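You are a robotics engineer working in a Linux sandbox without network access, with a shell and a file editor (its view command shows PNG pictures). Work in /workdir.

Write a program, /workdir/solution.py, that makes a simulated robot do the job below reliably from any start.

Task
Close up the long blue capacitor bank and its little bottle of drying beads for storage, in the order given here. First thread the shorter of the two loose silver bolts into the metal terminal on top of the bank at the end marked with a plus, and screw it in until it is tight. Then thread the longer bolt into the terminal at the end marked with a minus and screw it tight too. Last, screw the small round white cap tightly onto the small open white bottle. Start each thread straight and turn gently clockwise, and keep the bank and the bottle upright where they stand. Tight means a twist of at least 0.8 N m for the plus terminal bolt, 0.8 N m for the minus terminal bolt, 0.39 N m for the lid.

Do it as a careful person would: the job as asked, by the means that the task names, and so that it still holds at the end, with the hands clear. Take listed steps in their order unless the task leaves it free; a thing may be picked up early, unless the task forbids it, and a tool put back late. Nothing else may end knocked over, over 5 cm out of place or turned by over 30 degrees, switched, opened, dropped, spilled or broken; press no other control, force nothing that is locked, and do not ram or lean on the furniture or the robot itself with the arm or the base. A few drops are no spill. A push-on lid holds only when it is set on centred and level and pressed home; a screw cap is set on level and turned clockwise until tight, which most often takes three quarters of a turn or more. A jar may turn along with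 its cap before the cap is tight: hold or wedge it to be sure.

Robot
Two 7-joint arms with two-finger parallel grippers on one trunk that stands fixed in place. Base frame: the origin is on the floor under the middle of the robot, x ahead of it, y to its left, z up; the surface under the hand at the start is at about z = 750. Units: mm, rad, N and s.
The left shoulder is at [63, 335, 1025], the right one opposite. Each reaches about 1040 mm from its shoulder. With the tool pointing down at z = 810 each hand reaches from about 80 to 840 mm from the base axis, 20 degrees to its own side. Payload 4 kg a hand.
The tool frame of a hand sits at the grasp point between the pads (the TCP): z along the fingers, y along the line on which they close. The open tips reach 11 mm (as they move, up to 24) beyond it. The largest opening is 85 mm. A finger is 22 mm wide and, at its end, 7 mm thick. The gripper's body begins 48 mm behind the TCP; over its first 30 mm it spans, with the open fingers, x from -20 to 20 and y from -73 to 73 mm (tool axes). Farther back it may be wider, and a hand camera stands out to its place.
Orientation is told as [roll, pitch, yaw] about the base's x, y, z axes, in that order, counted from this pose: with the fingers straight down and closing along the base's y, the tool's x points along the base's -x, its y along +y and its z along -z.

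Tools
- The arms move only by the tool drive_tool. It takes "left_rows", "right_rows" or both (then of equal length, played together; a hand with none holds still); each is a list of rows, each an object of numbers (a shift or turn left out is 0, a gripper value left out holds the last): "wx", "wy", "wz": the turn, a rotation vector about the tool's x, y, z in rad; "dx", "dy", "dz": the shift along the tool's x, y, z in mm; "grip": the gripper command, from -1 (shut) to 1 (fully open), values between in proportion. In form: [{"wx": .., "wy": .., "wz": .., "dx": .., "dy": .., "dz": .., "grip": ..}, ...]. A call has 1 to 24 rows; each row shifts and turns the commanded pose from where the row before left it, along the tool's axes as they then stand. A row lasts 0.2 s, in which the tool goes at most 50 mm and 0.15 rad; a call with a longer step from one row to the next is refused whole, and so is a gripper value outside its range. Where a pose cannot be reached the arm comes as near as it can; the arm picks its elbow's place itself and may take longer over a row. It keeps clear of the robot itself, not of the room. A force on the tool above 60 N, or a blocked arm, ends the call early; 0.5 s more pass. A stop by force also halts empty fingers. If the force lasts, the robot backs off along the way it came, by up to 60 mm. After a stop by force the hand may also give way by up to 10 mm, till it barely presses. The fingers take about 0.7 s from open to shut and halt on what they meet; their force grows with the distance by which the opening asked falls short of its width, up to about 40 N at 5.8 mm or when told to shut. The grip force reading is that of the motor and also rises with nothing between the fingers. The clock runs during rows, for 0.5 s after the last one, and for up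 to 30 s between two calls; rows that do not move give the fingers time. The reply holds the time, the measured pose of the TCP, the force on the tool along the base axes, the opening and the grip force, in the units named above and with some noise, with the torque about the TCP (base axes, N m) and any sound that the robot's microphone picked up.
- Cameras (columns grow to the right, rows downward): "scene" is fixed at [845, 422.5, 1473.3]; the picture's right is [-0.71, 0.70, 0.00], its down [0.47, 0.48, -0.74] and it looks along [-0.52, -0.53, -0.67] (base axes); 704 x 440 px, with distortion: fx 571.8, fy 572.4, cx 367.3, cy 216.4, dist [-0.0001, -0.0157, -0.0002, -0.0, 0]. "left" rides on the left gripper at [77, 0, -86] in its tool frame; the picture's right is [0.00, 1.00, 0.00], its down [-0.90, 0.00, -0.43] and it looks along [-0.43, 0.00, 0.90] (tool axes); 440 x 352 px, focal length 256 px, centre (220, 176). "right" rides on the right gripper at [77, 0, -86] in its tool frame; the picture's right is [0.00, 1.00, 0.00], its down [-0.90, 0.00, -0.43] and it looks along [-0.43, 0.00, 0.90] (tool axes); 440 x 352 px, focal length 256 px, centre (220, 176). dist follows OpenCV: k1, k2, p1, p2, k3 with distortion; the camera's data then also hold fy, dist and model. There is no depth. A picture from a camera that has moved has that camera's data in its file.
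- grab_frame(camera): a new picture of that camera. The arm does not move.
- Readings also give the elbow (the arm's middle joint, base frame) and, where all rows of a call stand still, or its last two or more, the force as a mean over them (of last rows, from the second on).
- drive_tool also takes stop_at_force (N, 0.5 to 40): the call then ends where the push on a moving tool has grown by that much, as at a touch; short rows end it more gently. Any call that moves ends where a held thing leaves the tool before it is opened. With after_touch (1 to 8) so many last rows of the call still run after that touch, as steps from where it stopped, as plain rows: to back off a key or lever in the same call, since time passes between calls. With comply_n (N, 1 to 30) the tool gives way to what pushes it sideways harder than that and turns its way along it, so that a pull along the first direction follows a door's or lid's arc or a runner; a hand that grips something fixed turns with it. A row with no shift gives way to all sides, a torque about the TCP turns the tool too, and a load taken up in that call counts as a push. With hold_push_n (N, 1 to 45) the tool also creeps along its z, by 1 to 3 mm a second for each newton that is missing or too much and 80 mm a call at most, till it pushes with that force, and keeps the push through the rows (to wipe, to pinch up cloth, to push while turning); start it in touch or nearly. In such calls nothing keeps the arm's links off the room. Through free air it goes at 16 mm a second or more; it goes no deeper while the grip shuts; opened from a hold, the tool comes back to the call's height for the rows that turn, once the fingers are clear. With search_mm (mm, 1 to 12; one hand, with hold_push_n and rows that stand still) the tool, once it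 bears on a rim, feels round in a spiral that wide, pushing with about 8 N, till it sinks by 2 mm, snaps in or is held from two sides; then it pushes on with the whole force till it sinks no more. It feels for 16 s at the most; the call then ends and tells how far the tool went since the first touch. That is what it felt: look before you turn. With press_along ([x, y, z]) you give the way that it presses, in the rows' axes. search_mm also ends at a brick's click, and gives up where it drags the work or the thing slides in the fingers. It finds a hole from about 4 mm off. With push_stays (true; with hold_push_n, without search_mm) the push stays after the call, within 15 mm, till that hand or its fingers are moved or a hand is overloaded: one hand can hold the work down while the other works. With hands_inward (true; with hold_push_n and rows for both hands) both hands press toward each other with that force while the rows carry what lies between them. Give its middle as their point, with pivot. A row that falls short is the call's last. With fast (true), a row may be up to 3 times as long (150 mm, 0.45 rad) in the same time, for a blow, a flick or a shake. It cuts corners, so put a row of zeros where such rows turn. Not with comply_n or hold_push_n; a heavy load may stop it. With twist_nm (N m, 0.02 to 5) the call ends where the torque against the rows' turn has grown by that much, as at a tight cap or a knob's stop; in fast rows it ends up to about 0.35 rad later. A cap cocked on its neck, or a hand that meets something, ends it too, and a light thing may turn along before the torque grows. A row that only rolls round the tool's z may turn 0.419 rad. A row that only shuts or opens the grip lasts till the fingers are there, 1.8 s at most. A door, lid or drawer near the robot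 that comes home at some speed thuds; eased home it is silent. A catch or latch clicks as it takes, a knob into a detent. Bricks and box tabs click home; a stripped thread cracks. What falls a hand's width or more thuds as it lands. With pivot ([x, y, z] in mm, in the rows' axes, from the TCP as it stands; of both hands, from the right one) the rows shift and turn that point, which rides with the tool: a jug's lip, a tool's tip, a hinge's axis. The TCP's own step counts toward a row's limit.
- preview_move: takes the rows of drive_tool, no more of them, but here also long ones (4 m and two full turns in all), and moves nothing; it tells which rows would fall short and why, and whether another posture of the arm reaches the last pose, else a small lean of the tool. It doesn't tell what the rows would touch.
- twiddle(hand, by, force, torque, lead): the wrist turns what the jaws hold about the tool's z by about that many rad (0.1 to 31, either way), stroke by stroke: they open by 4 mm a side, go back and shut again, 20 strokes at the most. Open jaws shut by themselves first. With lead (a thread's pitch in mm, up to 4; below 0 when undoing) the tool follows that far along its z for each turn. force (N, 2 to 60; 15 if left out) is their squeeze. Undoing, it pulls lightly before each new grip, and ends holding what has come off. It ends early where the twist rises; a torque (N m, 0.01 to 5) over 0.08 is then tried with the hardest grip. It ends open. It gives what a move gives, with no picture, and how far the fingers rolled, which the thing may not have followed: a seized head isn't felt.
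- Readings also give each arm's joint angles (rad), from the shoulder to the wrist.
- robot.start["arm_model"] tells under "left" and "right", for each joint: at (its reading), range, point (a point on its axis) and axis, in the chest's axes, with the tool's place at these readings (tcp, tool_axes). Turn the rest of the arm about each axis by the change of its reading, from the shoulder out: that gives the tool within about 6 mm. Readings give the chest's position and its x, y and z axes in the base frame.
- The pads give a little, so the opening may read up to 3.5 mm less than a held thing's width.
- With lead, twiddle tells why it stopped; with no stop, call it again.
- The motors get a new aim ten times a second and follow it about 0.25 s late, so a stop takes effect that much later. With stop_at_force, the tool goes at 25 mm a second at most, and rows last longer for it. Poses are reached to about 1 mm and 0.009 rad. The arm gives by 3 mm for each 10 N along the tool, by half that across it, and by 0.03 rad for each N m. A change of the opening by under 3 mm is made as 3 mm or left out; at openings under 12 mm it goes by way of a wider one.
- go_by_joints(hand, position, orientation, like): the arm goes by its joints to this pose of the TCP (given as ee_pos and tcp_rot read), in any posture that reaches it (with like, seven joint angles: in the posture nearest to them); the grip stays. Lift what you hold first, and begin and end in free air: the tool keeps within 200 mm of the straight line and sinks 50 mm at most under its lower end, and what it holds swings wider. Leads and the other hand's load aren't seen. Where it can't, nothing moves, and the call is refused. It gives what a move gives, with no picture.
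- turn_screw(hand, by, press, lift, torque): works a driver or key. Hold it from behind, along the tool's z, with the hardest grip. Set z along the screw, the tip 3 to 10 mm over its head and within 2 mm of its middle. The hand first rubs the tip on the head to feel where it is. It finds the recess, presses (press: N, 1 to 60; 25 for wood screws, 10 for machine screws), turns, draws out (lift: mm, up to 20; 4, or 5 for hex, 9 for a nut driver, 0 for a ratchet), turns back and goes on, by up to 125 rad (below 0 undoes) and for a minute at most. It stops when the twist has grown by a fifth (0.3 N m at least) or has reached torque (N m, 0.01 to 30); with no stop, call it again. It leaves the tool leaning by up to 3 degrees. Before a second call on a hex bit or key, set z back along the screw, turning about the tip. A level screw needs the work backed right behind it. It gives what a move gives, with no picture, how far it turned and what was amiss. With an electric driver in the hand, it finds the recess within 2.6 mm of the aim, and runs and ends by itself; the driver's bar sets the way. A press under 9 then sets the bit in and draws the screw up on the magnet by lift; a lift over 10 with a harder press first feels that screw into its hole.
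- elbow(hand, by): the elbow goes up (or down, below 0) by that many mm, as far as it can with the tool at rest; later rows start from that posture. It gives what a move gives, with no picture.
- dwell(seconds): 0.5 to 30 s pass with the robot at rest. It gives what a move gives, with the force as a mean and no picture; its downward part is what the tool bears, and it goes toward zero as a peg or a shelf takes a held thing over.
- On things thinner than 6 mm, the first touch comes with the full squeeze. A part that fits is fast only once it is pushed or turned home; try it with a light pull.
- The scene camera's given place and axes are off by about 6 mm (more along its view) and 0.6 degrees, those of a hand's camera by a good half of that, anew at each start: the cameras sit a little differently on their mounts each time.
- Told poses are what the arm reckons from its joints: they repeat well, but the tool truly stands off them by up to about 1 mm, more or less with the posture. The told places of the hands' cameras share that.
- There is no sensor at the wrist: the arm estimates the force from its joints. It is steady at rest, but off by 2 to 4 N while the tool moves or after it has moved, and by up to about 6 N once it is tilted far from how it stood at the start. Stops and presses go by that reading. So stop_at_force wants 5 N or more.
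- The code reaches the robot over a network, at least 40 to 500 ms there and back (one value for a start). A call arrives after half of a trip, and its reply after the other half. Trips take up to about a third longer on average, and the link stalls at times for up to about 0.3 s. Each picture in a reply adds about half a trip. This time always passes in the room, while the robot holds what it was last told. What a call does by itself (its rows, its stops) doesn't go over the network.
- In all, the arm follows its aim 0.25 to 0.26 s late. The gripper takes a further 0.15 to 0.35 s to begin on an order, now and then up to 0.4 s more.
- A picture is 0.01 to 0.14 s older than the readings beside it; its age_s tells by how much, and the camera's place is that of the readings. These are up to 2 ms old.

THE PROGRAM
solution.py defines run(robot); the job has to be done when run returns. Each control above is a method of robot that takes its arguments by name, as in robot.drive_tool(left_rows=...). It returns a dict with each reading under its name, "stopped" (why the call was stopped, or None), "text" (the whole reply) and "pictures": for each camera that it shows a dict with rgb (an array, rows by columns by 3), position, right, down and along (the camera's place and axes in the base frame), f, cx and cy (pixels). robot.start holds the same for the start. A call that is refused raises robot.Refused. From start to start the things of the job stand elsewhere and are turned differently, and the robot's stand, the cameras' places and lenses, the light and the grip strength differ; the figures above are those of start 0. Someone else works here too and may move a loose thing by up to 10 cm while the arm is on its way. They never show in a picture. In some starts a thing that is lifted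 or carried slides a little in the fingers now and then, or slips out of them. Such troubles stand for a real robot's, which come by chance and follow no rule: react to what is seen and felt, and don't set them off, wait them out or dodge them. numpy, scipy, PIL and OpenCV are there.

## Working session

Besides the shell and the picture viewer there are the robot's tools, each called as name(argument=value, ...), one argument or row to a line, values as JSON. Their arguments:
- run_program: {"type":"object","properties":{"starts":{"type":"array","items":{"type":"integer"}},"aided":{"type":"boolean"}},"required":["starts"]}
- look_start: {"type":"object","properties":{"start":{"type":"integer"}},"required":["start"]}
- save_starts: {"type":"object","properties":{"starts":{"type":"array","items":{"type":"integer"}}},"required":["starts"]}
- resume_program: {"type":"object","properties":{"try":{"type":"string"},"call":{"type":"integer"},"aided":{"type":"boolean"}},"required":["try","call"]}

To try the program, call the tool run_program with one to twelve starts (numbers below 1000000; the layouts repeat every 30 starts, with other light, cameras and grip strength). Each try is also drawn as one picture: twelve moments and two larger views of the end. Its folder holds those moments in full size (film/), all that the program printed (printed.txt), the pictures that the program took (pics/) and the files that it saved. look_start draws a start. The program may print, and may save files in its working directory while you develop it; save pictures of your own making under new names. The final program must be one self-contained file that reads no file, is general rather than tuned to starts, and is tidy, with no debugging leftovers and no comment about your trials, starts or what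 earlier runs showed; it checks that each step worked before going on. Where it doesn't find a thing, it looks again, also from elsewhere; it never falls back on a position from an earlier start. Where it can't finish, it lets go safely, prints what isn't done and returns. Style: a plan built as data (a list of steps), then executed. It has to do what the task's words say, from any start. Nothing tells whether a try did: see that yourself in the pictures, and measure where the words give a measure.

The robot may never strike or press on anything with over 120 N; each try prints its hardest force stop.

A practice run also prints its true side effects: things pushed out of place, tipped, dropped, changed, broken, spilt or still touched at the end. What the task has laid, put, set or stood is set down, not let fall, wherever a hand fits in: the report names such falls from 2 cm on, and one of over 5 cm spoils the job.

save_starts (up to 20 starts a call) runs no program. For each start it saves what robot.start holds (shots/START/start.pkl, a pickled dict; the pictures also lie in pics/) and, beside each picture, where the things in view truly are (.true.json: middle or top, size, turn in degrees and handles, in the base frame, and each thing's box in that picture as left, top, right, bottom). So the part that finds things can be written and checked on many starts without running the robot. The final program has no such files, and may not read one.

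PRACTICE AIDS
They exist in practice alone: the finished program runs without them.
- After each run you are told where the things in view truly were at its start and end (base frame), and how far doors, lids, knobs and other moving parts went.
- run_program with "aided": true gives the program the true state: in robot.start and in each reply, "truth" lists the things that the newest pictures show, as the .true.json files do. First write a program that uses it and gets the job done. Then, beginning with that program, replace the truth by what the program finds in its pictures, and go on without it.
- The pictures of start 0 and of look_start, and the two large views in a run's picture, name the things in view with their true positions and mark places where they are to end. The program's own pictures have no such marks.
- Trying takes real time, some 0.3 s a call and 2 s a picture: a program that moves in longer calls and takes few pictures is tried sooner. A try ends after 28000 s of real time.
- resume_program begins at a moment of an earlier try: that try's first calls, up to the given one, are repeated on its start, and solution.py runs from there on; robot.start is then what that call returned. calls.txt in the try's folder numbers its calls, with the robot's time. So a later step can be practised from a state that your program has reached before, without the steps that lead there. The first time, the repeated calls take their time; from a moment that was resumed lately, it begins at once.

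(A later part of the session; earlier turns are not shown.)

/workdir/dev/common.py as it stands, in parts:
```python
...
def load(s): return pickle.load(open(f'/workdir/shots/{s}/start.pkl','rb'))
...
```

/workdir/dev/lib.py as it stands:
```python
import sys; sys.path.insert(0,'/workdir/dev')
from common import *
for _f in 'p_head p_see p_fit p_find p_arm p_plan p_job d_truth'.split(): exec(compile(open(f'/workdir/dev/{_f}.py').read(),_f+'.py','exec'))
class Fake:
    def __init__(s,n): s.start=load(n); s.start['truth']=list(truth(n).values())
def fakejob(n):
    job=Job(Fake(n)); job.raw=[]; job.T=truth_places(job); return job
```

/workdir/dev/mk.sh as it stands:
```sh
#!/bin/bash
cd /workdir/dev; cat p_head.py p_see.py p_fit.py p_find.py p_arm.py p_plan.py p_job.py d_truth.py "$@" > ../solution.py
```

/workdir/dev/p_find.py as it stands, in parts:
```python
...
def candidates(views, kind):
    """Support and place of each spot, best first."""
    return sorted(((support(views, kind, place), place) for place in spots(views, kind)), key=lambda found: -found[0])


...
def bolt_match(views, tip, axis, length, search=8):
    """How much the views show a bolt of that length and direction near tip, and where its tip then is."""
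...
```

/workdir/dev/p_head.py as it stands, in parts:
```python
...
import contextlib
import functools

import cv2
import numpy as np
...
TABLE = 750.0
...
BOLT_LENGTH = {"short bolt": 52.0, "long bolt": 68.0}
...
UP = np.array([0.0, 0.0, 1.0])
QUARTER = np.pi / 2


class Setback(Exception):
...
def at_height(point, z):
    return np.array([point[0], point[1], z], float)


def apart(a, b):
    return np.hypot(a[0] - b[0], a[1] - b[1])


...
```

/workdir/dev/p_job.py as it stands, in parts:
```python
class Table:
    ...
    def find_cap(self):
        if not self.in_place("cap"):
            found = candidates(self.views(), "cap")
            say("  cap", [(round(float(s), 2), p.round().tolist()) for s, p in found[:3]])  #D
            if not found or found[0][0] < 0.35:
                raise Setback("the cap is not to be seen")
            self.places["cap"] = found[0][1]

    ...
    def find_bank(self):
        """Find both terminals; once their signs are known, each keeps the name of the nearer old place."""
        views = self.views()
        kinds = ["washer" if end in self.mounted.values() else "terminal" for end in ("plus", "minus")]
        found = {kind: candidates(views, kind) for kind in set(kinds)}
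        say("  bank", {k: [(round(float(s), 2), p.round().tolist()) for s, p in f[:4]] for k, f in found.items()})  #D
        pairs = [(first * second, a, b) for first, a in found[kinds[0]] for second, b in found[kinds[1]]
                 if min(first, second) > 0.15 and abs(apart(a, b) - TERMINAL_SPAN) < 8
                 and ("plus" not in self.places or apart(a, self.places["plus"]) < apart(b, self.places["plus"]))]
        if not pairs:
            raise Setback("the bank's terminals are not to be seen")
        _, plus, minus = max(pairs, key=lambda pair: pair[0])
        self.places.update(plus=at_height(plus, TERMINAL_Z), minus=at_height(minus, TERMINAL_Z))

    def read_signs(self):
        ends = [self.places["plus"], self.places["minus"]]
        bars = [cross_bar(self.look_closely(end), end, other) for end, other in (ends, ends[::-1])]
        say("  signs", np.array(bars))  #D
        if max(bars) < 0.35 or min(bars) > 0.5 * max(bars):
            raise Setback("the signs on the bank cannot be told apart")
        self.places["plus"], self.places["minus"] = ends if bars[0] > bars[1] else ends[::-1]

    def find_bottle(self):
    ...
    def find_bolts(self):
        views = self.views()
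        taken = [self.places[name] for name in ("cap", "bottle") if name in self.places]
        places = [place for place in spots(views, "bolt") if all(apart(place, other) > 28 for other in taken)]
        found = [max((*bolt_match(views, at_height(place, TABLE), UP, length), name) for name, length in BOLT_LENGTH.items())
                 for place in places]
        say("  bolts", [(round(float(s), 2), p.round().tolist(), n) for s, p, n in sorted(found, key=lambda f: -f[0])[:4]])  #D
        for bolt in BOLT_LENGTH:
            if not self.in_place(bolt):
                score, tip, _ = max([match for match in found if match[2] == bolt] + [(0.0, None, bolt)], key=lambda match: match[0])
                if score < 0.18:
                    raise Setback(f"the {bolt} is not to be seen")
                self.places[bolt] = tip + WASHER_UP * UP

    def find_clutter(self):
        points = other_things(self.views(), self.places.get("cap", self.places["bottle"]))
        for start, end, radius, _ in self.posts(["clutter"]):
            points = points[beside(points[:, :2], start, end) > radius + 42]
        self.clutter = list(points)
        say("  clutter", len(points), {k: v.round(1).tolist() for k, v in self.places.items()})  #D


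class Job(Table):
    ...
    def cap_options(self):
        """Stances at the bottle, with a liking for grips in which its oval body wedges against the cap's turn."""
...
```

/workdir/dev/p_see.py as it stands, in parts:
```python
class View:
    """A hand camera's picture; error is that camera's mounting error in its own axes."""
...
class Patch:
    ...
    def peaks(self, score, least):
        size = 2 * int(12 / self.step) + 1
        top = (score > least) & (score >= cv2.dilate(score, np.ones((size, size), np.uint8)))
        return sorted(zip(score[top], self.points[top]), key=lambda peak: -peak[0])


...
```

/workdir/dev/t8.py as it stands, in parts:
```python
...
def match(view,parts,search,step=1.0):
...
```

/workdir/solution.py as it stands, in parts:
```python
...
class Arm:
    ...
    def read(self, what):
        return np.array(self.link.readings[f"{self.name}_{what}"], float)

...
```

```bash
cd /workdir/dev; python - <<'E'
s=open('p_job.py').read()
s=s.replace('''        found = [max((*bolt_match(views, at_height(place, TABLE), UP, length), name) for name, length in BOLT_LENGTH.items())
                 for place in places]
''','''        found = [max([(*bolt_match(views, at_height(place, TABLE), UP, length), name) for name, length in BOLT_LENGTH.items()],
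                     key=first) for place in places]
''')
s=s.replace("[(0.0, None, bolt)], key=lambda match: match[0])","[(0.0, None, bolt)], key=first)")
s=s.replace("max(pairs, key=lambda pair: pair[0])","max(pairs, key=first)")
s=s.replace('''        pairs = [(first * second, a, b) for first, a in found[kinds[0]] for second, b in found[kinds[1]]
                 if min(first, second) > 0.15''','''        pairs = [(one * two, a, b) for one, a in found[kinds[0]] for two, b in found[kinds[1]]
                 if min(one, two) > 0.15''')
open('p_job.py','w').write(s)
s=open('p_head.py').read()
s=s.replace("import functools\n","import functools\nimport operator\n").replace("QUARTER = np.pi / 2\n","QUARTER = np.pi / 2\nfirst = operator.itemgetter(0)\n")
open('p_head.py','w').write(s)
E
grep -n "first" p_*.py | grep -v '"""' | grep -v "turning.first" | cut -c1-170; ./mk.sh; python -m pyflakes ../solution.py 2>&1 | head
```

```text
p_arm.py:57:        for first in range(0, count, 24):
p_arm.py:58:            part = {f"{arm.name}_rows": (own + [{}] * (count - len(own)))[first:first + 24] for arm, own in rows.items()}
p_head.py:29:first = operator.itemgetter(0)
p_job.py:137:        _, plus, minus = max(pairs, key=first)
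p_job.py:163:                     key=first) for place in places]
p_job.py:167:                score, tip, _ = max([match for match in found if match[2] == bolt] + [(0.0, None, bolt)], key=first)
p_plan.py:4:Turning = collections.namedtuple("Turning", "first stroke dip favour")
p_plan.py:9:WASHER_WAYS = [(hold, [Turning(first, hold.swing, dip, favour * hold.swing / 0.46) for first in (QUARTER, -QUARTER)
p_plan.py:11:CAP_TURNINGS = [Turning(first, stroke, QUARTER, favour * (1 - 0.1 * abs(first - stroke / 2)))
p_plan.py:13:                for first in np.linspace(stroke - 2.2, 2.2, 9)]
python3.13: No module named pyflakes
```

```bash
cd /workdir/dev; sed -i 's/^first = operator/by_score = operator/' p_head.py; sed -i 's/key=first/key=by_score/' p_job.py; sed -i 's/key=lambda peak: -peak\[0\]/key=by_score, reverse=True/; s/key=lambda found: -found\[0\]/key=by_score, reverse=True/' p_see.py p_find.py; ./mk.sh; python - <<'E'
from lib import *
import time
D=pickle.load(open('../runs/034_start60/data.pkl','rb'))
job=fakejob(0); job.places={}
A={a.name:a for a in job.arms}
job.pictures=[(A[a],p) for a,p in D['survey']]
t=time.time(); job.find_cap(); print(time.time()-t)
for a in A: A[a].camera_error=D['err'][a]
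job.pictures+=[(A[a],p) for a,p in D['cal']]
t=time.time(); job.find_bank(); print(time.time()-t)
job.look_closely=lambda p: [View(p_,D['err'][a]) for k,a,p_ in D['close'] if apart(D['places'][k],p)<20]
job.read_signs()
t=time.time(); job.find_bottle(); print(time.time()-t)
t=time.time(); job.find_bolts(); print(time.time()-t)
t=time.time(); job.find_clutter(); print(time.time()-t)
print(D['places'])
t=time.time(); print(job.cap_options()[0].merit); print(time.time()-t)
E
```

```text
  cap [(0.77, [370.0, 171.0, 762.0]), (0.19, [610.0, 383.0, 762.0]), (0.19, [700.0, -405.0, 762.0])]
2.9624195098876953
  bank {'terminal': [(0.63, [607.0, -205.0, 893.0]), (0.57, [528.0, 112.0, 893.0]), (0.26, [625.0, -161.0, 893.0]), (0.22, [577.0, 25.0, 893.0])]}
3.7870681285858154
  signs [0.71, -0.0]
  bottle 0.4167605 [532.76, 184.81, 814.0] 0.46470094
12.391263723373413
  bolts [(0.43, [380.0, -131.0, 750.0], 'short bolt'), (0.4, [381.0, 29.0, 750.0], 'long bolt'), (0.12, [526.0, -524.0, 750.0], 'long bolt'), (0.09, [714.0, 206.0, 750.0], 'short bolt')]
13.687734842300415
  clutter 176 {'cap': [370.4, 170.7, 762.0], 'plus': [607.3, -205.4, 893.0], 'minus': [527.8, 112.4, 893.0], 'bottle': [532.8, 184.8, 814.0], 'short bolt': [380.3, -131.1, 759.3], 'long bolt': [380.8, 29.3, 759.3]}
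2.7038893699645996
{'plus': array([ 607.51396578, -204.47107962,  893.        ]), 'minus': array([528.64742781, 111.84532714, 893.        ]), 'short bolt': array([ 380. , -130. ,  759.3]), 'long bolt': array([380. ,  30. , 759.3]), 'cap': array([370., 170., 762.]), 'bottle': array([533., 185., 814.])}
  sight bottle [532.78, 185.55, 814.0] off [0.02, 0.73, 0.0] 145.29 0.82
  sight bottle [532.77, 185.15, 814.0] off [0.01, 0.34, 0.0] 146.72 0.8
0.027947636950565614
2.5263004302978516
```

run_program(
  starts=[90,91,92,93,94,95,96,97,98,99,100,101],
  aided=true,
)

```text
start 90: the program ran to its end; ended at 563 s after 241 calls; force stops 0; side effects: none; picture: runs/035_start90/film.png
truly, at the start (base frame, mm): supercapacitor bank middle [569.0, -50.0, 821.0], turned 104.0 degrees; silica gel bottle middle [533.0, 185.0, 782.0], turned 148.0 degrees; plus terminal bolt middle [380.0, -130.0, 776.0], turned 90.0 degrees; lid middle [370.0, 170.0, 756.0], turned 90.0 degrees; minus terminal bolt middle [380.0, 30.0, 784.0], turned 90.0 degrees; plus terminal nut middle [380.0, -130.0, 765.0], turned to 90.0 degrees (shut 0.0, open 7862.0); plus terminal washer middle [380.0, -130.0, 758.0], slid to -0.2 (shut 0.0, open 27.0); minus terminal nut middle [380.0, 30.0, 765.0], turned to 90.0 degrees (shut 0.0, open 12470.0); minus terminal washer middle [380.0, 30.0, 758.0], slid to -0.2 (shut 0.0, open 43.0)
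truly, at the end (base frame, mm): supercapacitor bank middle [569.0, -50.0, 821.0], turned 104.0 degrees; silica gel bottle middle [533.0, 185.0, 782.0], turned 148.0 degrees; black box lid middle [626.0, -534.0, 813.0], turned 105.0 degrees; pen pot middle [595.0, 620.0, 799.0], turned 90.0 degrees; black storage box middle [626.0, -534.0, 789.0], turned 105.0 degrees; disc case lid middle [628.0, -540.0, 760.0], turned to -0.0 degrees (shut 0.0, open 175.0); clear disc case middle [628.0, -540.0, 754.0], turned 105.0 degrees; steel parts dish middle [650.0, 395.0, 771.0], turned 90.0 degrees; yellow duster middle [752.0, 587.0, 751.0], its own corners [[855.0, 487.0, 751.0], [854.0, 684.0, 751.0], [655.0, 684.0, 751.0], [657.0, 487.0, 752.0]], 100% lying open; plus terminal bolt middle [608.0, -204.0, 919.0], turned 52.0 degrees; plus terminal nut middle [608.0, -204.0, 908.0], turned to 90.0 degrees (shut 0.0, open 7862.0); plus terminal washer middle [608.0, -204.0, 901.0], slid to -0.2 (shut 0.0, open 27.0)
truly, parts that move: plus terminal nut turns from 0 (shut) to 7862 (open) degrees: 90 at the start, 90 to 90 on the way, 90 at the end; plus terminal washer slides from 0 (shut) to 27 (open) mm: -0.2 at the start, -0.2 to -0.2 on the way, -0.2 at the end; minus terminal nut turns from 0 (shut) to 12470 (open) degrees: 90 at the start, 90 to 90 on the way, 90 at the end; minus terminal washer slides from 0 (shut) to 43 (open) mm: -0.2 at the start, -0.2 to -0.2 on the way, -0.2 at the end; disc case lid turns from 0 (shut) to 175 (open) degrees: -0 at the start, -0 to -0 on the way, -0 at the end; black probe-end clip lever turns from 0 (shut) to 38 (open) degrees: 3.1 at the start, 3.1 to 3.1 on the way, 3.1 at the end; red probe-end clip lever turns from 0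 (shut) to 38 (open) degrees: 3.4 at the start, 3.4 to 3.4 on the way, 3.4 at the end; minus spring washer slides from 0 (shut) to 44 (open) mm: 0.3 at the start, 0.3 to 0.3 on the way, 0.3 at the end
ng bolt'), (0.16, [528.0, -523.0, 750.0], 'short bolt'), (0.11, [711.0, 202.0, 750.0], 'long bolt')]
Could not find the bolts: the short bolt is not to be seen.
STEP 394.4 look over the table
STEP 420.2 find the cap
  cap [(0.76, [371.0, 169.0, 762.0]), (0.21, [698.0, 304.0, 762.0]), (0.21, [493.0, -165.0, 762.0])]
STEP 420.2 find the bank
  bank {'terminal': [(0.79, [527.0, 112.0, 893.0]), (0.21, [578.0, 15.0, 893.0]), (0.18, [559.0, -108.0, 893.0]), (0.17, [515.0, 69.0, 893.0])]}
Could not find the bank: the bank's terminals are not to be seen.
STEP 433.6 look over the table
STEP 459.5 find the cap
  cap [(0.79, [370.0, 170.0, 762.0]), (0.2, [491.0, -169.0, 762.0]), (0.19, [397.0, 353.0, 762.0])]
STEP 459.5 find the bank
  bank {'terminal': [(0.35, [527.0, 112.0, 893.0]), (0.24, [608.0, -210.0, 893.0]), (0.17, [542.0, -50.0, 893.0]), (0.14, [514.0, 67.0, 893.0])]}
STEP 459.5 find the bottle
  bottle 0.31278875 [532.47, 185.85, 814.0] 0.60751987
STEP 484.1 find the bolts
  bolts [(0.41, [381.0, 31.0, 750.0], 'long bolt'), (0.18, [383.0, 34.0, 750.0], 'long bolt'), (0.17, [593.0, -241.0, 750.0], 'long bolt'), (0.16, [702.0, 273.0, 750.0], 'long bolt')]
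Could not find the bolts: the short bolt is not to be seen.
STEP 497.5 look over the table
STEP 523.9 find the cap
  cap [(0.79, [370.0, 169.0, 762.0]), (0.21, [309.0, -266.0, 762.0]), (0.21, [493.0, -168.0, 762.0])]
STEP 523.9 find the bank
  bank {'terminal': [(0.81, [527.0, 112.0, 893.0]), (0.28, [603.0, -209.0, 893.0]), (0.26, [606.0, -194.0, 893.0]), (0.24, [615.0, -207.0, 893.0])]}
STEP 523.9 find the bottle
  bottle 0.49327254 [532.36, 185.78, 814.0] 0.6969365
STEP 549.5 find the bolts
  bolts [(0.42, [381.0, 30.0, 750.0], 'long bolt'), (0.18, [538.0, 125.0, 750.0], 'long bolt'), (0.15, [577.0, -216.0, 750.0], 'long bolt'), (0.14, [726.0, 158.0, 750.0], 'short bolt')]
Could not find the bolts: the short bolt is not to be seen.
Not done: look over the table.
Not done: find the cap.
Not done: find the bank.
Not done: find the bottle.
Not done: find the bolts.
Not done: note what else is on the table.
Not done: pick up the short bolt.
Not done: thread the short bolt into the plus terminal.
Not done: screw the short bolt in.
Not done: tighten the short bolt.
Not done: pick up the long bolt.
Not done: thread the long bolt into the minus terminal.
Not done: screw the long bolt in.
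Not done: tighten the long bolt.
Not done: pick up the cap.
Not done: set the cap on the bottle.
Not done: screw the cap tight.

start 91: the program ran to its end; ended at 577 s after 213 calls; force stops 0; side effects: none; picture: runs/035_start91/film.png
truly, at the start (base frame, mm): supercapacitor bank middle [457.0, -52.0, 821.0], turned 93.0 degrees; silica gel bottle middle [455.0, 327.0, 782.0], turned 66.0 degrees; plus terminal bolt middle [380.0, -130.0, 776.0], turned 90.0 degrees; minus terminal bolt middle [380.0, 30.0, 784.0], turned 90.0 degrees; plus terminal washer middle [380.0, -130.0, 758.0], slid to -0.2 (shut 0.0, open 27.0); minus terminal nut middle [380.0, 30.0, 765.0], turned to 90.0 degrees (shut 0.0, open 12470.0); minus terminal washer middle [380.0, 30.0, 758.0], slid to -0.2 (shut 0.0, open 43.0); lid middle [370.0, 170.0, 756.0], turned 90.0 degrees
truly, at the end (base frame, mm): supercapacitor bank middle [457.0, -52.0, 821.0], turned 93.0 degrees; silica gel bottle middle [455.0, 327.0, 782.0], turned 66.0 degrees; black box lid middle [626.0, -534.0, 813.0], turned 105.0 degrees; black storage box middle [626.0, -534.0, 789.0], turned 105.0 degrees; disc case lid middle [628.0, -540.0, 760.0], turned to -0.0 degrees (shut 0.0, open 175.0); clear disc case middle [628.0, -540.0, 754.0], turned 105.0 degrees; blank disc middle [713.0, -671.0, 811.0], turned -150.0 degrees; shrink-wrapped pack of blank discs middle [714.0, -671.0, 782.0], turned 90.0 degrees; offcut of white wire middle [694.0, -719.0, 778.0]; steel parts dish middle [650.0, 395.0, 771.0], turned 90.0 degrees; plus terminal bolt middle [471.0, -225.0, 914.0], turned 91.0 degrees; disc spindle middle [714.0, -671.0, 804.0], turned 90.0 degrees; plus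 terminal nut middle [471.0, -225.0, 903.0], turned to 90.0 degrees (shut 0.0, open 7862.0); plus terminal washer middle [471.0, -225.0, 896.0], slid to -0.2 (shut 0.0, open 27.0)
truly, parts that move: plus terminal washer slides from 0 (shut) to 27 (open) mm: -0.2 at the start, -0.2 to -0.2 on the way, -0.2 at the end; minus terminal nut turns from 0 (shut) to 12470 (open) degrees: 90 at the start, 90 to 90 on the way, 90 at the end; minus terminal washer slides from 0 (shut) to 43 (open) mm: -0.2 at the start, -0.2 to -0.2 on the way, -0.2 at the end; disc case lid turns from 0 (shut) to 175 (open) degrees: -0 at the start, -0 to -0 on the way, -0 at the end; black probe-end clip lever turns from 0 (shut) to 38 (open) degrees: 3.1 at the start, 3.1 to 3.1 on the way, 3.1 at the end; red probe-end clip lever turns from 0 (shut) to 38 (open) degrees: 3.4 at the start, 3.4 to 3.4 on the way, 3.4 at the end; plus terminal nut turns from 0 (shut) to 7862 (open) degrees: 90 at the start, 90 to 90 on the way, 90 at the end; multimeter range dial turns from 0 (shut) to 180 (open) degrees: 54 at the start, 54 to 54 on the way, 54 at the end
short bolt'), (0.16, [499.0, 125.0, 750.0], 'short bolt')]
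Could not find the bolts: the short bolt is not to be seen.
STEP 412.1 look over the table
STEP 443.4 find the cap
  cap [(0.76, [372.0, 169.0, 762.0]), (0.22, [698.0, 301.0, 762.0]), (0.2, [305.0, 455.0, 762.0])]
STEP 443.4 find the bank
  bank {'terminal': [(0.71, [447.0, 115.0, 893.0]), (0.48, [464.0, -210.0, 893.0]), (0.22, [436.0, -112.0, 893.0]), (0.21, [432.0, 14.0, 893.0])]}
STEP 443.4 find the bottle
  bottle 0.7019586 [455.97, 326.49, 814.0] 0.6662726
STEP 471.8 find the bolts
  bolts [(0.43, [730.0, 162.0, 750.0], 'long bolt'), (0.4, [381.0, 29.0, 750.0], 'long bolt'), (0.2, [712.0, 203.0, 750.0], 'short bolt'), (0.2, [718.0, 213.0, 750.0], 'short bolt')]
STEP 471.8 note what else is on the table
  clutter 108 {'cap': [372.2, 169.0, 762.0], 'plus': [463.9, -210.5, 893.0], 'minus': [447.4, 114.6, 893.0], 'bottle': [456.0, 326.5, 814.0], 'long bolt': [729.7, 162.0, 759.3], 'short bolt': [712.5, 203.0, 759.3]}
STEP 471.8 pick up the short bolt
  stroke left 90.0 720.3
  pick short bolt left -50.95 room 17.71
  sight short bolt [719.62, 196.79, 759.3] off [7.15, -6.2, 0.0] 0.0 0.19
Could not pick up the short bolt: the short bolt is not where it was.
STEP 501.0 look over the table
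STEP 532.3 find the cap
  cap [(0.77, [371.0, 170.0, 762.0]), (0.19, [316.0, 427.0, 762.0]), (0.19, [303.0, 355.0, 762.0])]
STEP 532.3 find the bank
  bank {'terminal': [(0.69, [448.0, 114.0, 893.0]), (0.43, [465.0, -211.0, 893.0]), (0.22, [480.0, 6.0, 893.0]), (0.2, [492.0, -120.0, 893.0])]}
STEP 532.3 find the bottle
  bottle 0.72727287 [455.89, 326.09, 814.0] 0.6159736
STEP 560.5 find the bolts
  bolts [(0.42, [381.0, 29.0, 750.0], 'long bolt'), (0.24, [468.0, -235.0, 750.0], 'long bolt'), (0.16, [441.0, -161.0, 750.0], 'long bolt'), (0.16, [527.0, -524.0, 750.0], 'short bolt')]
Could not find the bolts: the short bolt is not to be seen.
Not done: look over the table.
Not done: find the cap.
Not done: find the bank.
Not done: find the bottle.
Not done: find the bolts.
Not done: note what else is on the table.
Not done: pick up the short bolt.
Not done: thread the short bolt into the plus terminal.
Not done: screw the short bolt in.
Not done: tighten the short bolt.
Not done: pick up the long bolt.
Not done: thread the long bolt into the minus terminal.
Not done: screw the long bolt in.
Not done: tighten the long bolt.
Not done: pick up the cap.
Not done: set the cap on the bottle.
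Not done: screw the cap tight.

start 92: the program ran to its end; ended at 1135 s after 508 calls; force stops 0; side effects: none; picture: runs/035_start92/film.png
truly, at the start (base frame, mm): supercapacitor bank middle [536.0, -39.0, 821.0], turned -104.0 degrees; silica gel bottle middle [547.0, 227.0, 782.0], turned -113.0 degrees; plus terminal bolt middle [430.0, -130.0, 776.0], turned 90.0 degrees; plus terminal nut middle [430.0, -130.0, 765.0], turned to 90.0 degrees (shut 0.0, open 7862.0); plus terminal washer middle [430.0, -130.0, 758.0], slid to -0.2 (shut 0.0, open 27.0); minus terminal bolt middle [430.0, 30.0, 784.0], turned 90.0 degrees; lid middle [420.0, 170.0, 756.0], turned 90.0 degrees; minus terminal nut middle [430.0, 30.0, 765.0], turned to 90.0 degrees (shut 0.0, open 12470.0); minus terminal washer middle [430.0, 30.0, 758.0], slid to -0.2 (shut 0.0, open 43.0)
truly, at the end (base frame, mm): supercapacitor bank middle [536.0, -39.0, 821.0], turned -104.0 degrees; silica gel bottle middle [547.0, 226.0, 782.0], turned -141.0 degrees; black box lid middle [676.0, -534.0, 813.0], turned 105.0 degrees; black storage box middle [676.0, -534.0, 789.0], turned 105.0 degrees; disc case lid middle [678.0, -540.0, 760.0], turned to -0.0 degrees (shut 0.0, open 175.0); clear disc case middle [678.0, -540.0, 754.0], turned 105.0 degrees; minus terminal bolt middle [496.0, -201.0, 919.0], turned 154.0 degrees; steel parts dish middle [700.0, 395.0, 771.0], turned 90.0 degrees; minus terminal nut middle [496.0, -201.0, 900.0], turned to 90.0 degrees (shut 0.0, open 12470.0); minus terminal washer middle [496.0, -201.0, 894.0], slid to -0.1 (shut 0.0, open 43.0); lid middle [547.0, 226.0, 812.0], turned -88.0 degrees
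truly, parts that move: plus terminal nut turns from 0 (shut) to 7862 (open) degrees: 90 at the start, 90 to 90 on the way, 90 at the end; plus terminal washer slides from 0 (shut) to 27 (open) mm: -0.2 at the start, -0.2 to 0 on the way, -0.1 at the end; minus terminal nut turns from 0 (shut) to 12470 (open) degrees: 90 at the start, 90 to 90 on the way, 90 at the end; minus terminal washer slides from 0 (shut) to 43 (open) mm: -0.2 at the start, -0.2 to -0 on the way, -0.1 at the end; disc case lid turns from 0 (shut) to 175 (open) degrees: -0 at the start, -0 to -0 on the way, -0 at the end; black probe-end clip lever turns from 0 (shut) to 38 (open) degrees: 3.1 at the start, 3.1 to 3.1 on the way, 3.1 at the end; minus spring washer slides from 0 (shut) to 44 (open) mm: 0.3 at the start, 0.3 to 0.3 on the way, 0.3 at the end; red probe-end clip lever turns from 0 (shut) to 38 (open) degrees: 3.4 at the start, 3.4 to 3.4 on the way, 3.4 at the end
.2, 0.4] [27.5, 27.5] [24.31, 24.42] yaw [0.0, -1.0, 0.0, 0.0, 0.0]
   TW1 [-0.5, -0.05] [0.0, -1.0, 0.0, 0.0, 0.0]
STEP 976.5 pick up the cap
  sight bottle [547.09, 227.93, 814.0] off [0.07, -0.12, 0.0] 68.65 0.97
  sight bottle [546.82, 227.1, 814.0] off [-0.2, -0.95, 0.0] 66.3 0.95
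  pick cap left -24.62 room 77.23
  sight cap [419.95, 170.38, 762.0] off [-0.14, 0.54, 0.0] 0.0 1.0
  sight cap [419.7, 170.14, 762.0] off [-0.25, -0.24, 0.0] 0.0 0.7
  gripped [419.6, 169.6, 775.9] yaw [0.23, 0.17, 155.1] F [1.1, 0.5, 2.0] T [-0.03, 0.32, 0.23] 30.4  []
STEP 1006.7 set the cap on the bottle
  stance 0.18 right 30.0 [45.0, 90.0, 90.0] [1.12, 0.54, -0.07, 1.99, -0.83, -0.96, 0.47]
  sight bottle [545.76, 225.45, 814.0] off [-1.2, -2.06, 0.0] 69.89 0.89
  side grip [537.7, 221.8, 792.4] yaw [-1.2, 79.7, -151.49] F [-1.2, 2.2, 1.2] T [-0.55, 0.04, -0.32] 31.2  []
  sight bottle [546.92, 226.68, 814.0] off [-0.04, -0.83, 0.0] 64.14 0.71
  bottle turned -3.33
      truth silica gel bottle [547.0, 227.0, 782.0] -116.0 0 None
      truth lid [547.0, 227.0, 915.0] -170.0 0 None
  sight cap [547.1, 226.65, 920.6] off [0.8, -0.5, 0.0] 0.0 0.82
  touch [547.0, 226.9, 834.3] yaw [0.0, 0.29, -104.79] F [-0.6, -1.7, 2.0] T [0.23, -0.06, 0.15] 30.4 stopped in row 14 (l []
  cap top 820.4
STEP 1050.7 screw the cap tight
  cap 90 tw 0.07 -0.45 [546.9, 227.1, 833.3] yaw [0.17, 0.17, 164.9] F [-2.3, 0.2, 5.4] T [0.19, -0.11, 0.07] 30.4  []
  cap 180 tw 0.10 -0.43 [546.9, 226.8, 832.3] yaw [-0.29, -0.23, 165.18] F [-2.2, -0.3, 6.6] T [0.26, 0.04, 0.1] 30.1  []
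  cap 250 tw -0.06 -0.19 [547.3, 226.6, 831.2] yaw [-0.29, -0.06, -174.12] F [-1.2, -1.3, 0.3] T [0.27, -0.02, -0.06] 30.4 stopped in row 14 (l []
   CT0 0.09 -0.42 [-18.0, nan, -104.0, -60.0, -118.0]
   CT 0.5 0.39 -0.71 30.7 [0.0, nan, 0.0, -2.0, -1.0]
   CT 0.34 0.24 -0.55 30.7 [0.0, nan, 0.0, -5.0, -2.0]
   CT 0.29 0.18 -0.52 30.4 [0.0, nan, 0.0, -7.0, -5.0]
   CT 0.25 0.17 -0.41 30.4 [0.0, nan, 0.0, -9.0, -7.0]
   CT 0.18 0.08 -0.38 30.1 [0.0, nan, 0.0, -12.0, -10.0]
   CT 0.16 0.08 -0.31 29.6 [0.0, nan, 0.0, -14.0, -12.0]
   CT 0.02 -0.13 -0.32 28.8 [0.0, nan, 0.0, -16.0, -14.0]
   CT 0.03 -0.09 -0.26 28.5 [0.0, nan, 0.0, -19.0, -17.0]
   CT 0.0 -0.11 -0.22 27.5 [0.0, nan, 0.0, -21.0, -19.0]
   CT 0.28 0.16 -0.53 27.5 [0.0, nan, 0.0, -23.0, -21.0]
   CT 0.53 0.44 -0.71 27.2 [0.0, nan, 0.0, -25.0, -22.0]
   CT 0.56 0.46 -0.77 27.2 [0.0, nan, 0.0, -27.0, -23.0]
   CT 0.6 0.48 -0.85 27.2 [0.0, nan, 0.0, -29.0, -24.0]

start 93: the program ran to its end; ended at 793 s after 348 calls; force stops 0; side effects: minus bolt tipped; picture: runs/035_start93/film.png
truly, at the start (base frame, mm): supercapacitor bank middle [652.0, -119.0, 821.0], turned 76.0 degrees; silica gel bottle middle [504.0, 385.0, 782.0], turned 168.0 degrees; plus terminal bolt middle [430.0, -180.0, 776.0], turned 90.0 degrees; minus terminal bolt middle [430.0, -20.0, 784.0], turned 90.0 degrees; plus terminal nut middle [430.0, -180.0, 765.0], turned to 90.0 degrees (shut 0.0, open 7862.0); plus terminal washer middle [430.0, -180.0, 758.0], slid to -0.2 (shut 0.0, open 27.0); minus terminal nut middle [430.0, -20.0, 765.0], turned to 90.0 degrees (shut 0.0, open 12470.0); minus terminal washer middle [430.0, -20.0, 758.0], slid to -0.2 (shut 0.0, open 43.0); lid middle [420.0, 120.0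, 756.0], turned 90.0 degrees; insulating tape middle [670.0, 150.0, 759.0], turned 90.0 degrees
truly, at the end (base frame, mm): supercapacitor bank middle [652.0, -119.0, 821.0], turned 75.0 degrees; silica gel bottle middle [504.0, 385.0, 782.0], turned 168.0 degrees; black box lid middle [676.0, -584.0, 813.0], turned 105.0 degrees; pen pot middle [645.0, 570.0, 799.0], turned 90.0 degrees; black storage box middle [676.0, -584.0, 789.0], turned 105.0 degrees; disc case lid middle [678.0, -590.0, 760.0], turned to -0.0 degrees (shut 0.0, open 175.0); clear disc case middle [678.0, -590.0, 754.0], turned 105.0 degrees; plus terminal bolt middle [610.0, -272.0, 911.0], turned 167.0 degrees; plus terminal nut middle [610.0, -272.0, 900.0], turned to 90.0 degrees (shut 0.0, open 7862.0); plus terminal washer middle [610.0, -272.0, 894.0], slid to -0.0 (shut 0.0, open 27.0); steel parts dish middle [700.0, 345.0, 771.0], turned 90.0 degrees
truly, parts that move: plus terminal nut turns from 0 (shut) to 7862 (open) degrees: 90 at the start, 90 to 90 on the way, 90 at the end; plus terminal washer slides from 0 (shut) to 27 (open) mm: -0.2 at the start, -0.2 to -0 on the way, -0 at the end; minus terminal nut turns from 0 (shut) to 12470 (open) degrees: 90 at the start, 90 to 90 on the way, 90 at the end; minus terminal washer slides from 0 (shut) to 43 (open) mm: -0.2 at the start, -0.2 to 0 on the way, 0 at the end; disc case lid turns from 0 (shut) to 175 (open) degrees: -0 at the start, -0 to -0 on the way, -0 at the end; black probe-end clip lever turns from 0 (shut) to 38 (open) degrees: 3.1 at the start, 3.1 to 3.1 on the way, 3.1 at the end; multimeter range dial turns from 0 (shut) to 180 (open) degrees: 54 at the start, 54 to 54 on the way, 54 at the end; minus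 spring washer slides from 0 (shut) to 44 (open) mm: 0.3 at the start, 0.3 to 0.3 on the way, 0.3 at the end
.18, [691.0, 43.0, 896.0]), (0.16, [605.0, -167.0, 896.0]), (0.14, [668.0, -125.0, 896.0])]}
STEP 620.9 find the bottle
  bottle 0.55443597 [505.84, 384.98, 814.0] 0.45238784
STEP 647.2 find the bolts
  bolts [(0.14, [455.0, -3.0, 750.0], 'short bolt'), (0.11, [523.0, -136.0, 750.0], 'short bolt'), (0.08, [670.0, 368.0, 750.0], 'long bolt'), (0.08, [530.0, -289.0, 750.0], 'long bolt')]
Could not find the bolts: the long bolt is not to be seen.
STEP 661.0 look over the table
STEP 687.7 find the cap
  cap [(0.76, [420.0, 121.0, 762.0]), (0.18, [501.0, -222.0, 762.0]), (0.16, [503.0, 308.0, 762.0])]
STEP 687.7 find the bank
  bank {'terminal': [(0.35, [612.0, -276.0, 893.0]), (0.31, [694.0, 43.0, 893.0]), (0.25, [618.0, -249.0, 893.0]), (0.18, [651.0, 24.0, 893.0])], 'washer': [(0.54, [610.0, -273.0, 896.0]), (0.23, [592.0, -229.0, 896.0]), (0.2, [691.0, 41.0, 896.0]), (0.15, [601.0, -180.0, 896.0])]}
STEP 687.7 find the bottle
  bottle 0.5511528 [505.07, 385.07, 814.0] 0.42001
STEP 713.4 find the bolts
  bolts [(0.17, [636.0, -202.0, 750.0], 'long bolt'), (0.13, [456.0, -2.0, 750.0], 'short bolt'), (0.1, [547.0, 493.0, 750.0], 'long bolt'), (0.1, [715.0, 354.0, 750.0], 'long bolt')]
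Could not find the bolts: the long bolt is not to be seen.
STEP 727.4 look over the table
STEP 752.8 find the cap
  cap [(0.8, [421.0, 120.0, 762.0]), (0.19, [542.0, -58.0, 762.0]), (0.18, [407.0, 256.0, 762.0])]
STEP 752.8 find the bank
  bank {'terminal': [(0.4, [615.0, -272.0, 893.0]), (0.36, [695.0, 42.0, 893.0]), (0.18, [585.0, -233.0, 893.0]), (0.16, [625.0, -111.0, 893.0])], 'washer': [(0.7, [609.0, -272.0, 896.0]), (0.19, [589.0, -232.0, 896.0]), (0.17, [691.0, 45.0, 896.0]), (0.14, [570.0, -85.0, 896.0])]}
STEP 752.8 find the bottle
  bottle 0.59691095 [504.99, 384.97, 814.0] 0.4001403
STEP 779.4 find the bolts
  bolts [(0.29, [780.0, 114.0, 750.0], 'short bolt'), (0.23, [770.0, 162.0, 750.0], 'short bolt'), (0.11, [458.0, -5.0, 750.0], 'short bolt'), (0.1, [573.0, 519.0, 750.0], 'short bolt')]
Could not find the bolts: the long bolt is not to be seen.
Not done: look over the table.
Not done: find the cap.
Not done: find the bank.
Not done: find the bottle.
Not done: find the bolts.
Not done: note what else is on the table.
Not done: pick up the long bolt.
Not done: thread the long bolt into the minus terminal.
Not done: screw the long bolt in.
Not done: tighten the long bolt.
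Not done: pick up the cap.
Not done: set the cap on the bottle.
Not done: screw the cap tight.

start 94: the program ran to its end; ended at 368 s after 167 calls; force stops 0; side effects: none; picture: runs/035_start94/film.png
truly, at the start (base frame, mm): supercapacitor bank middle [546.0, -119.0, 821.0], turned -111.0 degrees; silica gel bottle middle [299.0, 257.0, 782.0], turned -110.0 degrees; lid middle [370.0, 120.0, 756.0], turned 90.0 degrees; plus terminal bolt middle [380.0, -180.0, 776.0], turned 90.0 degrees; plus terminal nut middle [380.0, -180.0, 765.0], turned to 90.0 degrees (shut 0.0, open 7862.0); minus terminal bolt middle [380.0, -20.0, 784.0], turned 90.0 degrees; plus terminal washer middle [380.0, -180.0, 758.0], slid to -0.2 (shut 0.0, open 27.0); minus terminal nut middle [380.0, -20.0, 765.0], turned to 90.0 degrees (shut 0.0, open 12470.0); insulating tape middle [620.0, 150.0, 759.0], turned 90.0 degrees; minus terminal washer middle [380.0, -20.0, 758.0], slid to -0.2 (shut 0.0, open 43.0); steel parts dish middle [650.0, 345.0, 771.0], turned 90.0 degrees; nine-volt battery middle [718.0, 165.0, 774.0], turned 75.0 degrees; round battery middle [715.0, 241.0, 757.0], turned 78.0 degrees; nine-volt battery middle [730.0, 115.0, 774.0], turned 100.0 degrees
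truly, at the end (base frame, mm): supercapacitor bank middle [546.0, -119.0, 821.0], turned -111.0 degrees; silica gel bottle middle [299.0, 257.0, 782.0], turned -110.0 degrees; black box lid middle [626.0, -584.0, 813.0], turned 105.0 degrees; black storage box middle [626.0, -584.0, 789.0], turned 105.0 degrees; disc case lid middle [628.0, -590.0, 760.0], turned to -0.0 degrees (shut 0.0, open 175.0); clear disc case middle [628.0, -590.0, 754.0], turned 105.0 degrees; steel parts dish middle [650.0, 345.0, 771.0], turned 90.0 degrees; black test probe middle [728.0, -393.0, 756.0], turned 57.0 degrees; black probe lead middle [772.0, -443.0, 754.0]
truly, parts that move: plus terminal nut turns from 0 (shut) to 7862 (open) degrees: 90 at the start, 90 to 90 on the way, 90 at the end; plus terminal washer slides from 0 (shut) to 27 (open) mm: -0.2 at the start, -0.2 to -0.2 on the way, -0.2 at the end; minus terminal nut turns from 0 (shut) to 12470 (open) degrees: 90 at the start, 90 to 90 on the way, 90 at the end; minus terminal washer slides from 0 (shut) to 43 (open) mm: -0.2 at the start, -0.2 to -0.2 on the way, -0.2 at the end; disc case lid turns from 0 (shut) to 175 (open) degrees: -0 at the start, -0 to -0 on the way, -0 at the end; black probe-end clip lever turns from 0 (shut) to 38 (open) degrees: 3.1 at the start, 3.1 to 3.1 on the way, 3.1 at the end; red probe-end clip lever turns from 0 (shut) to 38 (open) degrees: 3.4 at the start, 3.4 to 3.4 on the way, 3.4 at the end; minus spring washer slides from 0 (shut) to 44 (open) mm: 0.3 at the start, 0.3 to 0.3 on the way, 0.3 at the end
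2.0] off [-0.88, 0.07, 0.0] 0.0 1.0
  sight cap [369.91, 119.79, 762.0] off [-0.2, -0.56, 0.0] 0.0 0.94
  sight cap [371.12, 119.58, 762.0] off [1.01, -0.77, 0.0] 0.0 0.92
  sight cap [370.54, 120.22, 762.0] off [0.44, -0.14, 0.0] 0.0 1.0
CAL right [0.19, 0.76, -1.25, -0.54, 3.22, -9.76] [370.27, 119.95, 762.0] 0.14
STEP 89.4 find the bank
  bank {'terminal': [(0.71, [603.0, 30.0, 893.0]), (0.69, [488.0, -276.0, 893.0]), (0.24, [589.0, -65.0, 893.0]), (0.23, [569.0, -126.0, 893.0])]}
STEP 89.4 read the signs on the bank
  signs [0.71, -0.0]
STEP 125.2 find the bottle
  bottle 0.29475942 [298.62, 257.0, 814.0] 0.23708132
  bottle 0.15443735 [843.62, 313.25, 814.0] 0.0
  bottle 0.096587226 [916.62, -66.16, 814.0] 0.0
Could not find the bottle: the bottle is not to be seen.
STEP 196.7 look over the table
STEP 220.4 find the cap
  cap [(0.81, [370.0, 120.0, 762.0]), (0.22, [302.0, 348.0, 762.0]), (0.22, [300.0, 303.0, 762.0])]
STEP 220.4 find the bank
  bank {'terminal': [(0.69, [604.0, 30.0, 893.0]), (0.64, [488.0, -276.0, 893.0]), (0.24, [524.0, -241.0, 893.0]), (0.22, [536.0, -81.0, 893.0])]}
STEP 220.4 find the bottle
  bottle 0.19977441 [302.82, 257.21, 814.0] 0.2261346
  bottle 0.08330021 [740.08, -300.99, 814.0] 0.051048096
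  bottle 0.05117425 [547.82, 27.21, 814.0] 0.0
Could not find the bottle: the bottle is not to be seen.
STEP 281.5 look over the table
STEP 306.3 find the cap
  cap [(0.78, [371.0, 123.0, 762.0]), (0.18, [301.0, -343.0, 762.0]), (0.17, [608.0, 328.0, 762.0])]
STEP 306.3 find the bank
  bank {'terminal': [(0.81, [488.0, -274.0, 893.0]), (0.58, [603.0, 29.0, 893.0]), (0.2, [498.0, -174.0, 893.0]), (0.2, [478.0, -226.0, 893.0])]}
STEP 306.3 find the bottle
  bottle 0.13658787 [707.89, 144.33, 814.0] 0.050683863
  bottle 0.13285883 [300.72, 257.81, 814.0] 0.2111506
  bottle 0.11 [718.32, -200.54, 814.0] 0.0
Could not find the bottle: the bottle is not to be seen.
Not done: look over the table.
Not done: find the cap.
Not done: find the bank.
Not done: find the bottle.
Not done: find the bolts.
Not done: note what else is on the table.
Not done: pick up the short bolt.
Not done: thread the short bolt into the plus terminal.
Not done: screw the short bolt in.
Not done: tighten the short bolt.
Not done: pick up the long bolt.
Not done: thread the long bolt into the minus terminal.
Not done: screw the long bolt in.
Not done: tighten the long bolt.
Not done: pick up the cap.
Not done: set the cap on the bottle.
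Not done: screw the cap tight.

start 95: the program ran to its end; ended at 359 s after 158 calls; force stops 0; side effects: none; picture: runs/035_start95/film.png
truly, at the start (base frame, mm): supercapacitor bank middle [453.0, -117.0, 821.0], turned -112.0 degrees; silica gel bottle middle [259.0, 183.0, 782.0], turned -91.0 degrees; plus terminal bolt middle [330.0, -180.0, 776.0], turned 90.0 degrees; plus terminal washer middle [330.0, -180.0, 758.0], slid to -0.2 (shut 0.0, open 27.0); black probe-end clip lever middle [708.0, -331.0, 761.0], turned to 3.1 degrees (shut 0.0, open 38.0); minus terminal bolt middle [330.0, -20.0, 784.0], turned 90.0 degrees; lid middle [320.0, 120.0, 756.0], turned 90.0 degrees; multimeter range dial middle [756.0, -237.0, 784.0], turned to 54.0 degrees (shut 0.0, open 180.0); black probe-end clip middle [709.0, -328.0, 755.0], turned -101.0 degrees; multimeter middle [740.0, -235.0, 766.0], turned 83.0 degrees; black test probe middle [678.0, -393.0, 756.0], turned 57.0 degrees; minus terminal nut middle [330.0, -20.0, 765.0], turned to 90.0 degrees (shut 0.0, open 12470.0); insulating tape middle [570.0, 150.0, 759.0], turned 90.0 degrees; red probe-end clip lever middle [725.0, -383.0, 764.0], turned to 3.4 degrees (shut 0.0, open 38.0); minus terminal washer middle [330.0, -20.0, 758.0], slid to -0.2 (shut 0.0, open 43.0); red banana plug middle [796.0, -251.0, 783.0], turned 83.0 degrees
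truly, at the end (base frame, mm): supercapacitor bank middle [453.0, -117.0, 821.0], turned -112.0 degrees; silica gel bottle middle [259.0, 183.0, 782.0], turned -91.0 degrees; black box lid middle [576.0, -584.0, 813.0], turned 105.0 degrees; pen pot middle [545.0, 570.0, 799.0], turned 90.0 degrees; disc case lid middle [578.0, -590.0, 760.0], turned to -0.0 degrees (shut 0.0, open 175.0); clear disc case middle [578.0, -590.0, 754.0], turned 105.0 degrees; yellow duster middle [702.0, 537.0, 751.0], its own corners [[805.0, 437.0, 751.0], [804.0, 634.0, 751.0], [605.0, 634.0, 751.0], [607.0, 437.0, 752.0]], 100% lying open; steel parts dish middle [600.0, 345.0, 771.0], turned 90.0 degrees; red test probe middle [723.0, -452.0, 758.0], turned 89.0 degrees; black test probe middle [678.0, -393.0, 756.0], turned 57.0 degrees; black probe lead middle [722.0, -443.0, 754.0]
truly, parts that move: plus terminal washer slides from 0 (shut) to 27 (open) mm: -0.2 at the start, -0.2 to -0.2 on the way, -0.2 at the end; black probe-end clip lever turns from 0 (shut) to 38 (open) degrees: 3.1 at the start, 3.1 to 3.1 on the way, 3.1 at the end; multimeter range dial turns from 0 (shut) to 180 (open) degrees: 54 at the start, 54 to 54 on the way, 54 at the end; minus terminal nut turns from 0 (shut) to 12470 (open) degrees: 90 at the start, 90 to 90 on the way, 90 at the end; red probe-end clip lever turns from 0 (shut) to 38 (open) degrees: 3.4 at the start, 3.4 to 3.4 on the way, 3.4 at the end; minus terminal washer slides from 0 (shut) to 43 (open) mm: -0.2 at the start, -0.2 to -0.2 on the way, -0.2 at the end; disc case lid turns from 0 (shut) to 175 (open) degrees: -0 at the start, -0 to -0 on the way, -0 at the end; power strip switch turns from -11 (shut) to 11 (open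) degrees: -11 at the start, -11 to -11 on the way, -11 at the end
cap [316.22, 120.71, 762.0] off [-4.21, -0.23, 0.0] 0.0 1.0
  sight cap [323.04, 120.05, 762.0] off [2.62, -0.89, 0.0] 0.0 0.94
  sight cap [323.26, 119.92, 762.0] off [2.83, -1.02, 0.0] 0.0 0.92
  sight cap [323.61, 119.88, 762.0] off [3.18, -1.06, 0.0] 0.0 1.0
CAL right [1.46, 1.28, 1.69, 5.34, 0.24, -2.95] [319.62, 120.2, 762.0] 0.24
STEP 90.6 find the bank
  bank {'terminal': [(0.75, [513.0, 30.0, 893.0]), (0.74, [392.0, -272.0, 893.0]), (0.24, [522.0, -6.0, 893.0]), (0.22, [386.0, -219.0, 893.0])]}
STEP 90.6 read the signs on the bank
  signs [0.71, 0.01]
STEP 126.3 find the bottle
  bottle 0.41128224 [258.7, 184.2, 814.0] 0.2268845
  bottle 0.19542907 [750.39, 98.26, 814.0] 0.0
  bottle 0.17282219 [806.25, 320.22, 814.0] 0.0
Could not find the bottle: the bottle is not to be seen.
STEP 193.2 look over the table
STEP 216.9 find the cap
  cap [(0.81, [319.0, 123.0, 762.0]), (0.19, [615.0, 393.0, 762.0]), (0.19, [253.0, 218.0, 762.0])]
STEP 216.9 find the bank
  bank {'terminal': [(0.79, [512.0, 31.0, 893.0]), (0.67, [391.0, -272.0, 893.0]), (0.23, [524.0, -15.0, 893.0]), (0.22, [386.0, -216.0, 893.0])]}
STEP 216.9 find the bottle
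  bottle 0.15141128 [261.71, 182.54, 814.0] 0.25537616
  bottle 0.13 [671.75, 135.8, 814.0] 0.04908163
  bottle 0.10207906 [632.96, 88.79, 814.0] 0.0
Could not find the bottle: the bottle is not to be seen.
STEP 275.5 look over the table
STEP 300.8 find the cap
  cap [(0.82, [321.0, 121.0, 762.0]), (0.2, [505.0, 630.0, 762.0]), (0.2, [556.0, 327.0, 762.0])]
STEP 300.8 find the bank
  bank {'terminal': [(0.69, [391.0, -272.0, 893.0]), (0.67, [512.0, 31.0, 893.0]), (0.21, [451.0, -56.0, 893.0]), (0.2, [477.0, 13.0, 893.0])]}
STEP 300.8 find the bottle
  bottle 0.1470525 [663.72, 144.67, 814.0] 0.015463027
  bottle 0.09685666 [626.28, 119.43, 814.0] 0.0
  bottle 0.09084791 [631.28, 79.43, 814.0] 0.0
Could not find the bottle: the bottle is not to be seen.
Not done: look over the table.
Not done: find the cap.
Not done: find the bank.
Not done: find the bottle.
Not done: find the bolts.
Not done: note what else is on the table.
Not done: pick up the short bolt.
Not done: thread the short bolt into the plus terminal.
Not done: screw the short bolt in.
Not done: tighten the short bolt.
Not done: pick up the long bolt.
Not done: thread the long bolt into the minus terminal.
Not done: screw the long bolt in.
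Not done: tighten the long bolt.
Not done: pick up the cap.
Not done: set the cap on the bottle.
Not done: screw the cap tight.

start 96: the program ran to its end; ended at 564 s after 242 calls; force stops 0; side effects: none; picture: runs/035_start96/film.png
truly, at the start (base frame, mm): supercapacitor bank middle [590.0, -131.0, 821.0], turned -111.0 degrees; silica gel bottle middle [373.0, 249.0, 782.0], turned 65.0 degrees; plus terminal bolt middle [380.0, -180.0, 776.0], turned 90.0 degrees; minus terminal bolt middle [380.0, -20.0, 784.0], turned 90.0 degrees; plus terminal nut middle [380.0, -180.0, 765.0], turned to 90.0 degrees (shut 0.0, open 7862.0); plus terminal washer middle [380.0, -180.0, 758.0], slid to -0.2 (shut 0.0, open 27.0); minus terminal nut middle [380.0, -20.0, 765.0], turned to 90.0 degrees (shut 0.0, open 12470.0); minus terminal washer middle [380.0, -20.0, 758.0], slid to -0.2 (shut 0.0, open 43.0); lid middle [370.0, 120.0, 756.0], turned 90.0 degrees
truly, at the end (base frame, mm): supercapacitor bank middle [590.0, -131.0, 821.0], turned -111.0 degrees; silica gel bottle middle [373.0, 249.0, 782.0], turned 65.0 degrees; black box lid middle [626.0, -584.0, 813.0], turned 105.0 degrees; black storage box middle [626.0, -584.0, 789.0], turned 105.0 degrees; disc case lid middle [628.0, -590.0, 760.0], turned to -0.0 degrees (shut 0.0, open 175.0); clear disc case middle [628.0, -590.0, 754.0], turned 105.0 degrees; blank disc middle [713.0, -721.0, 811.0], turned -150.0 degrees; blank disc middle [713.0, -720.0, 809.0], turned 170.0 degrees; blank disc middle [713.0, -721.0, 808.0], turned 130.0 degrees; blank disc middle [713.0, -720.0, 807.0], turned 90.0 degrees; shrink-wrapped pack of blank discs middle [714.0,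 -721.0, 782.0], turned 90.0 degrees; offcut of white wire middle [694.0, -769.0, 778.0]; disc spindle middle [714.0, -721.0, 804.0], turned 90.0 degrees; black test probe middle [728.0, -393.0, 756.0], turned 57.0 degrees; red test probe middle [772.0, -453.0, 758.0], turned 89.0 degrees; black probe lead middle [772.0, -443.0, 754.0]
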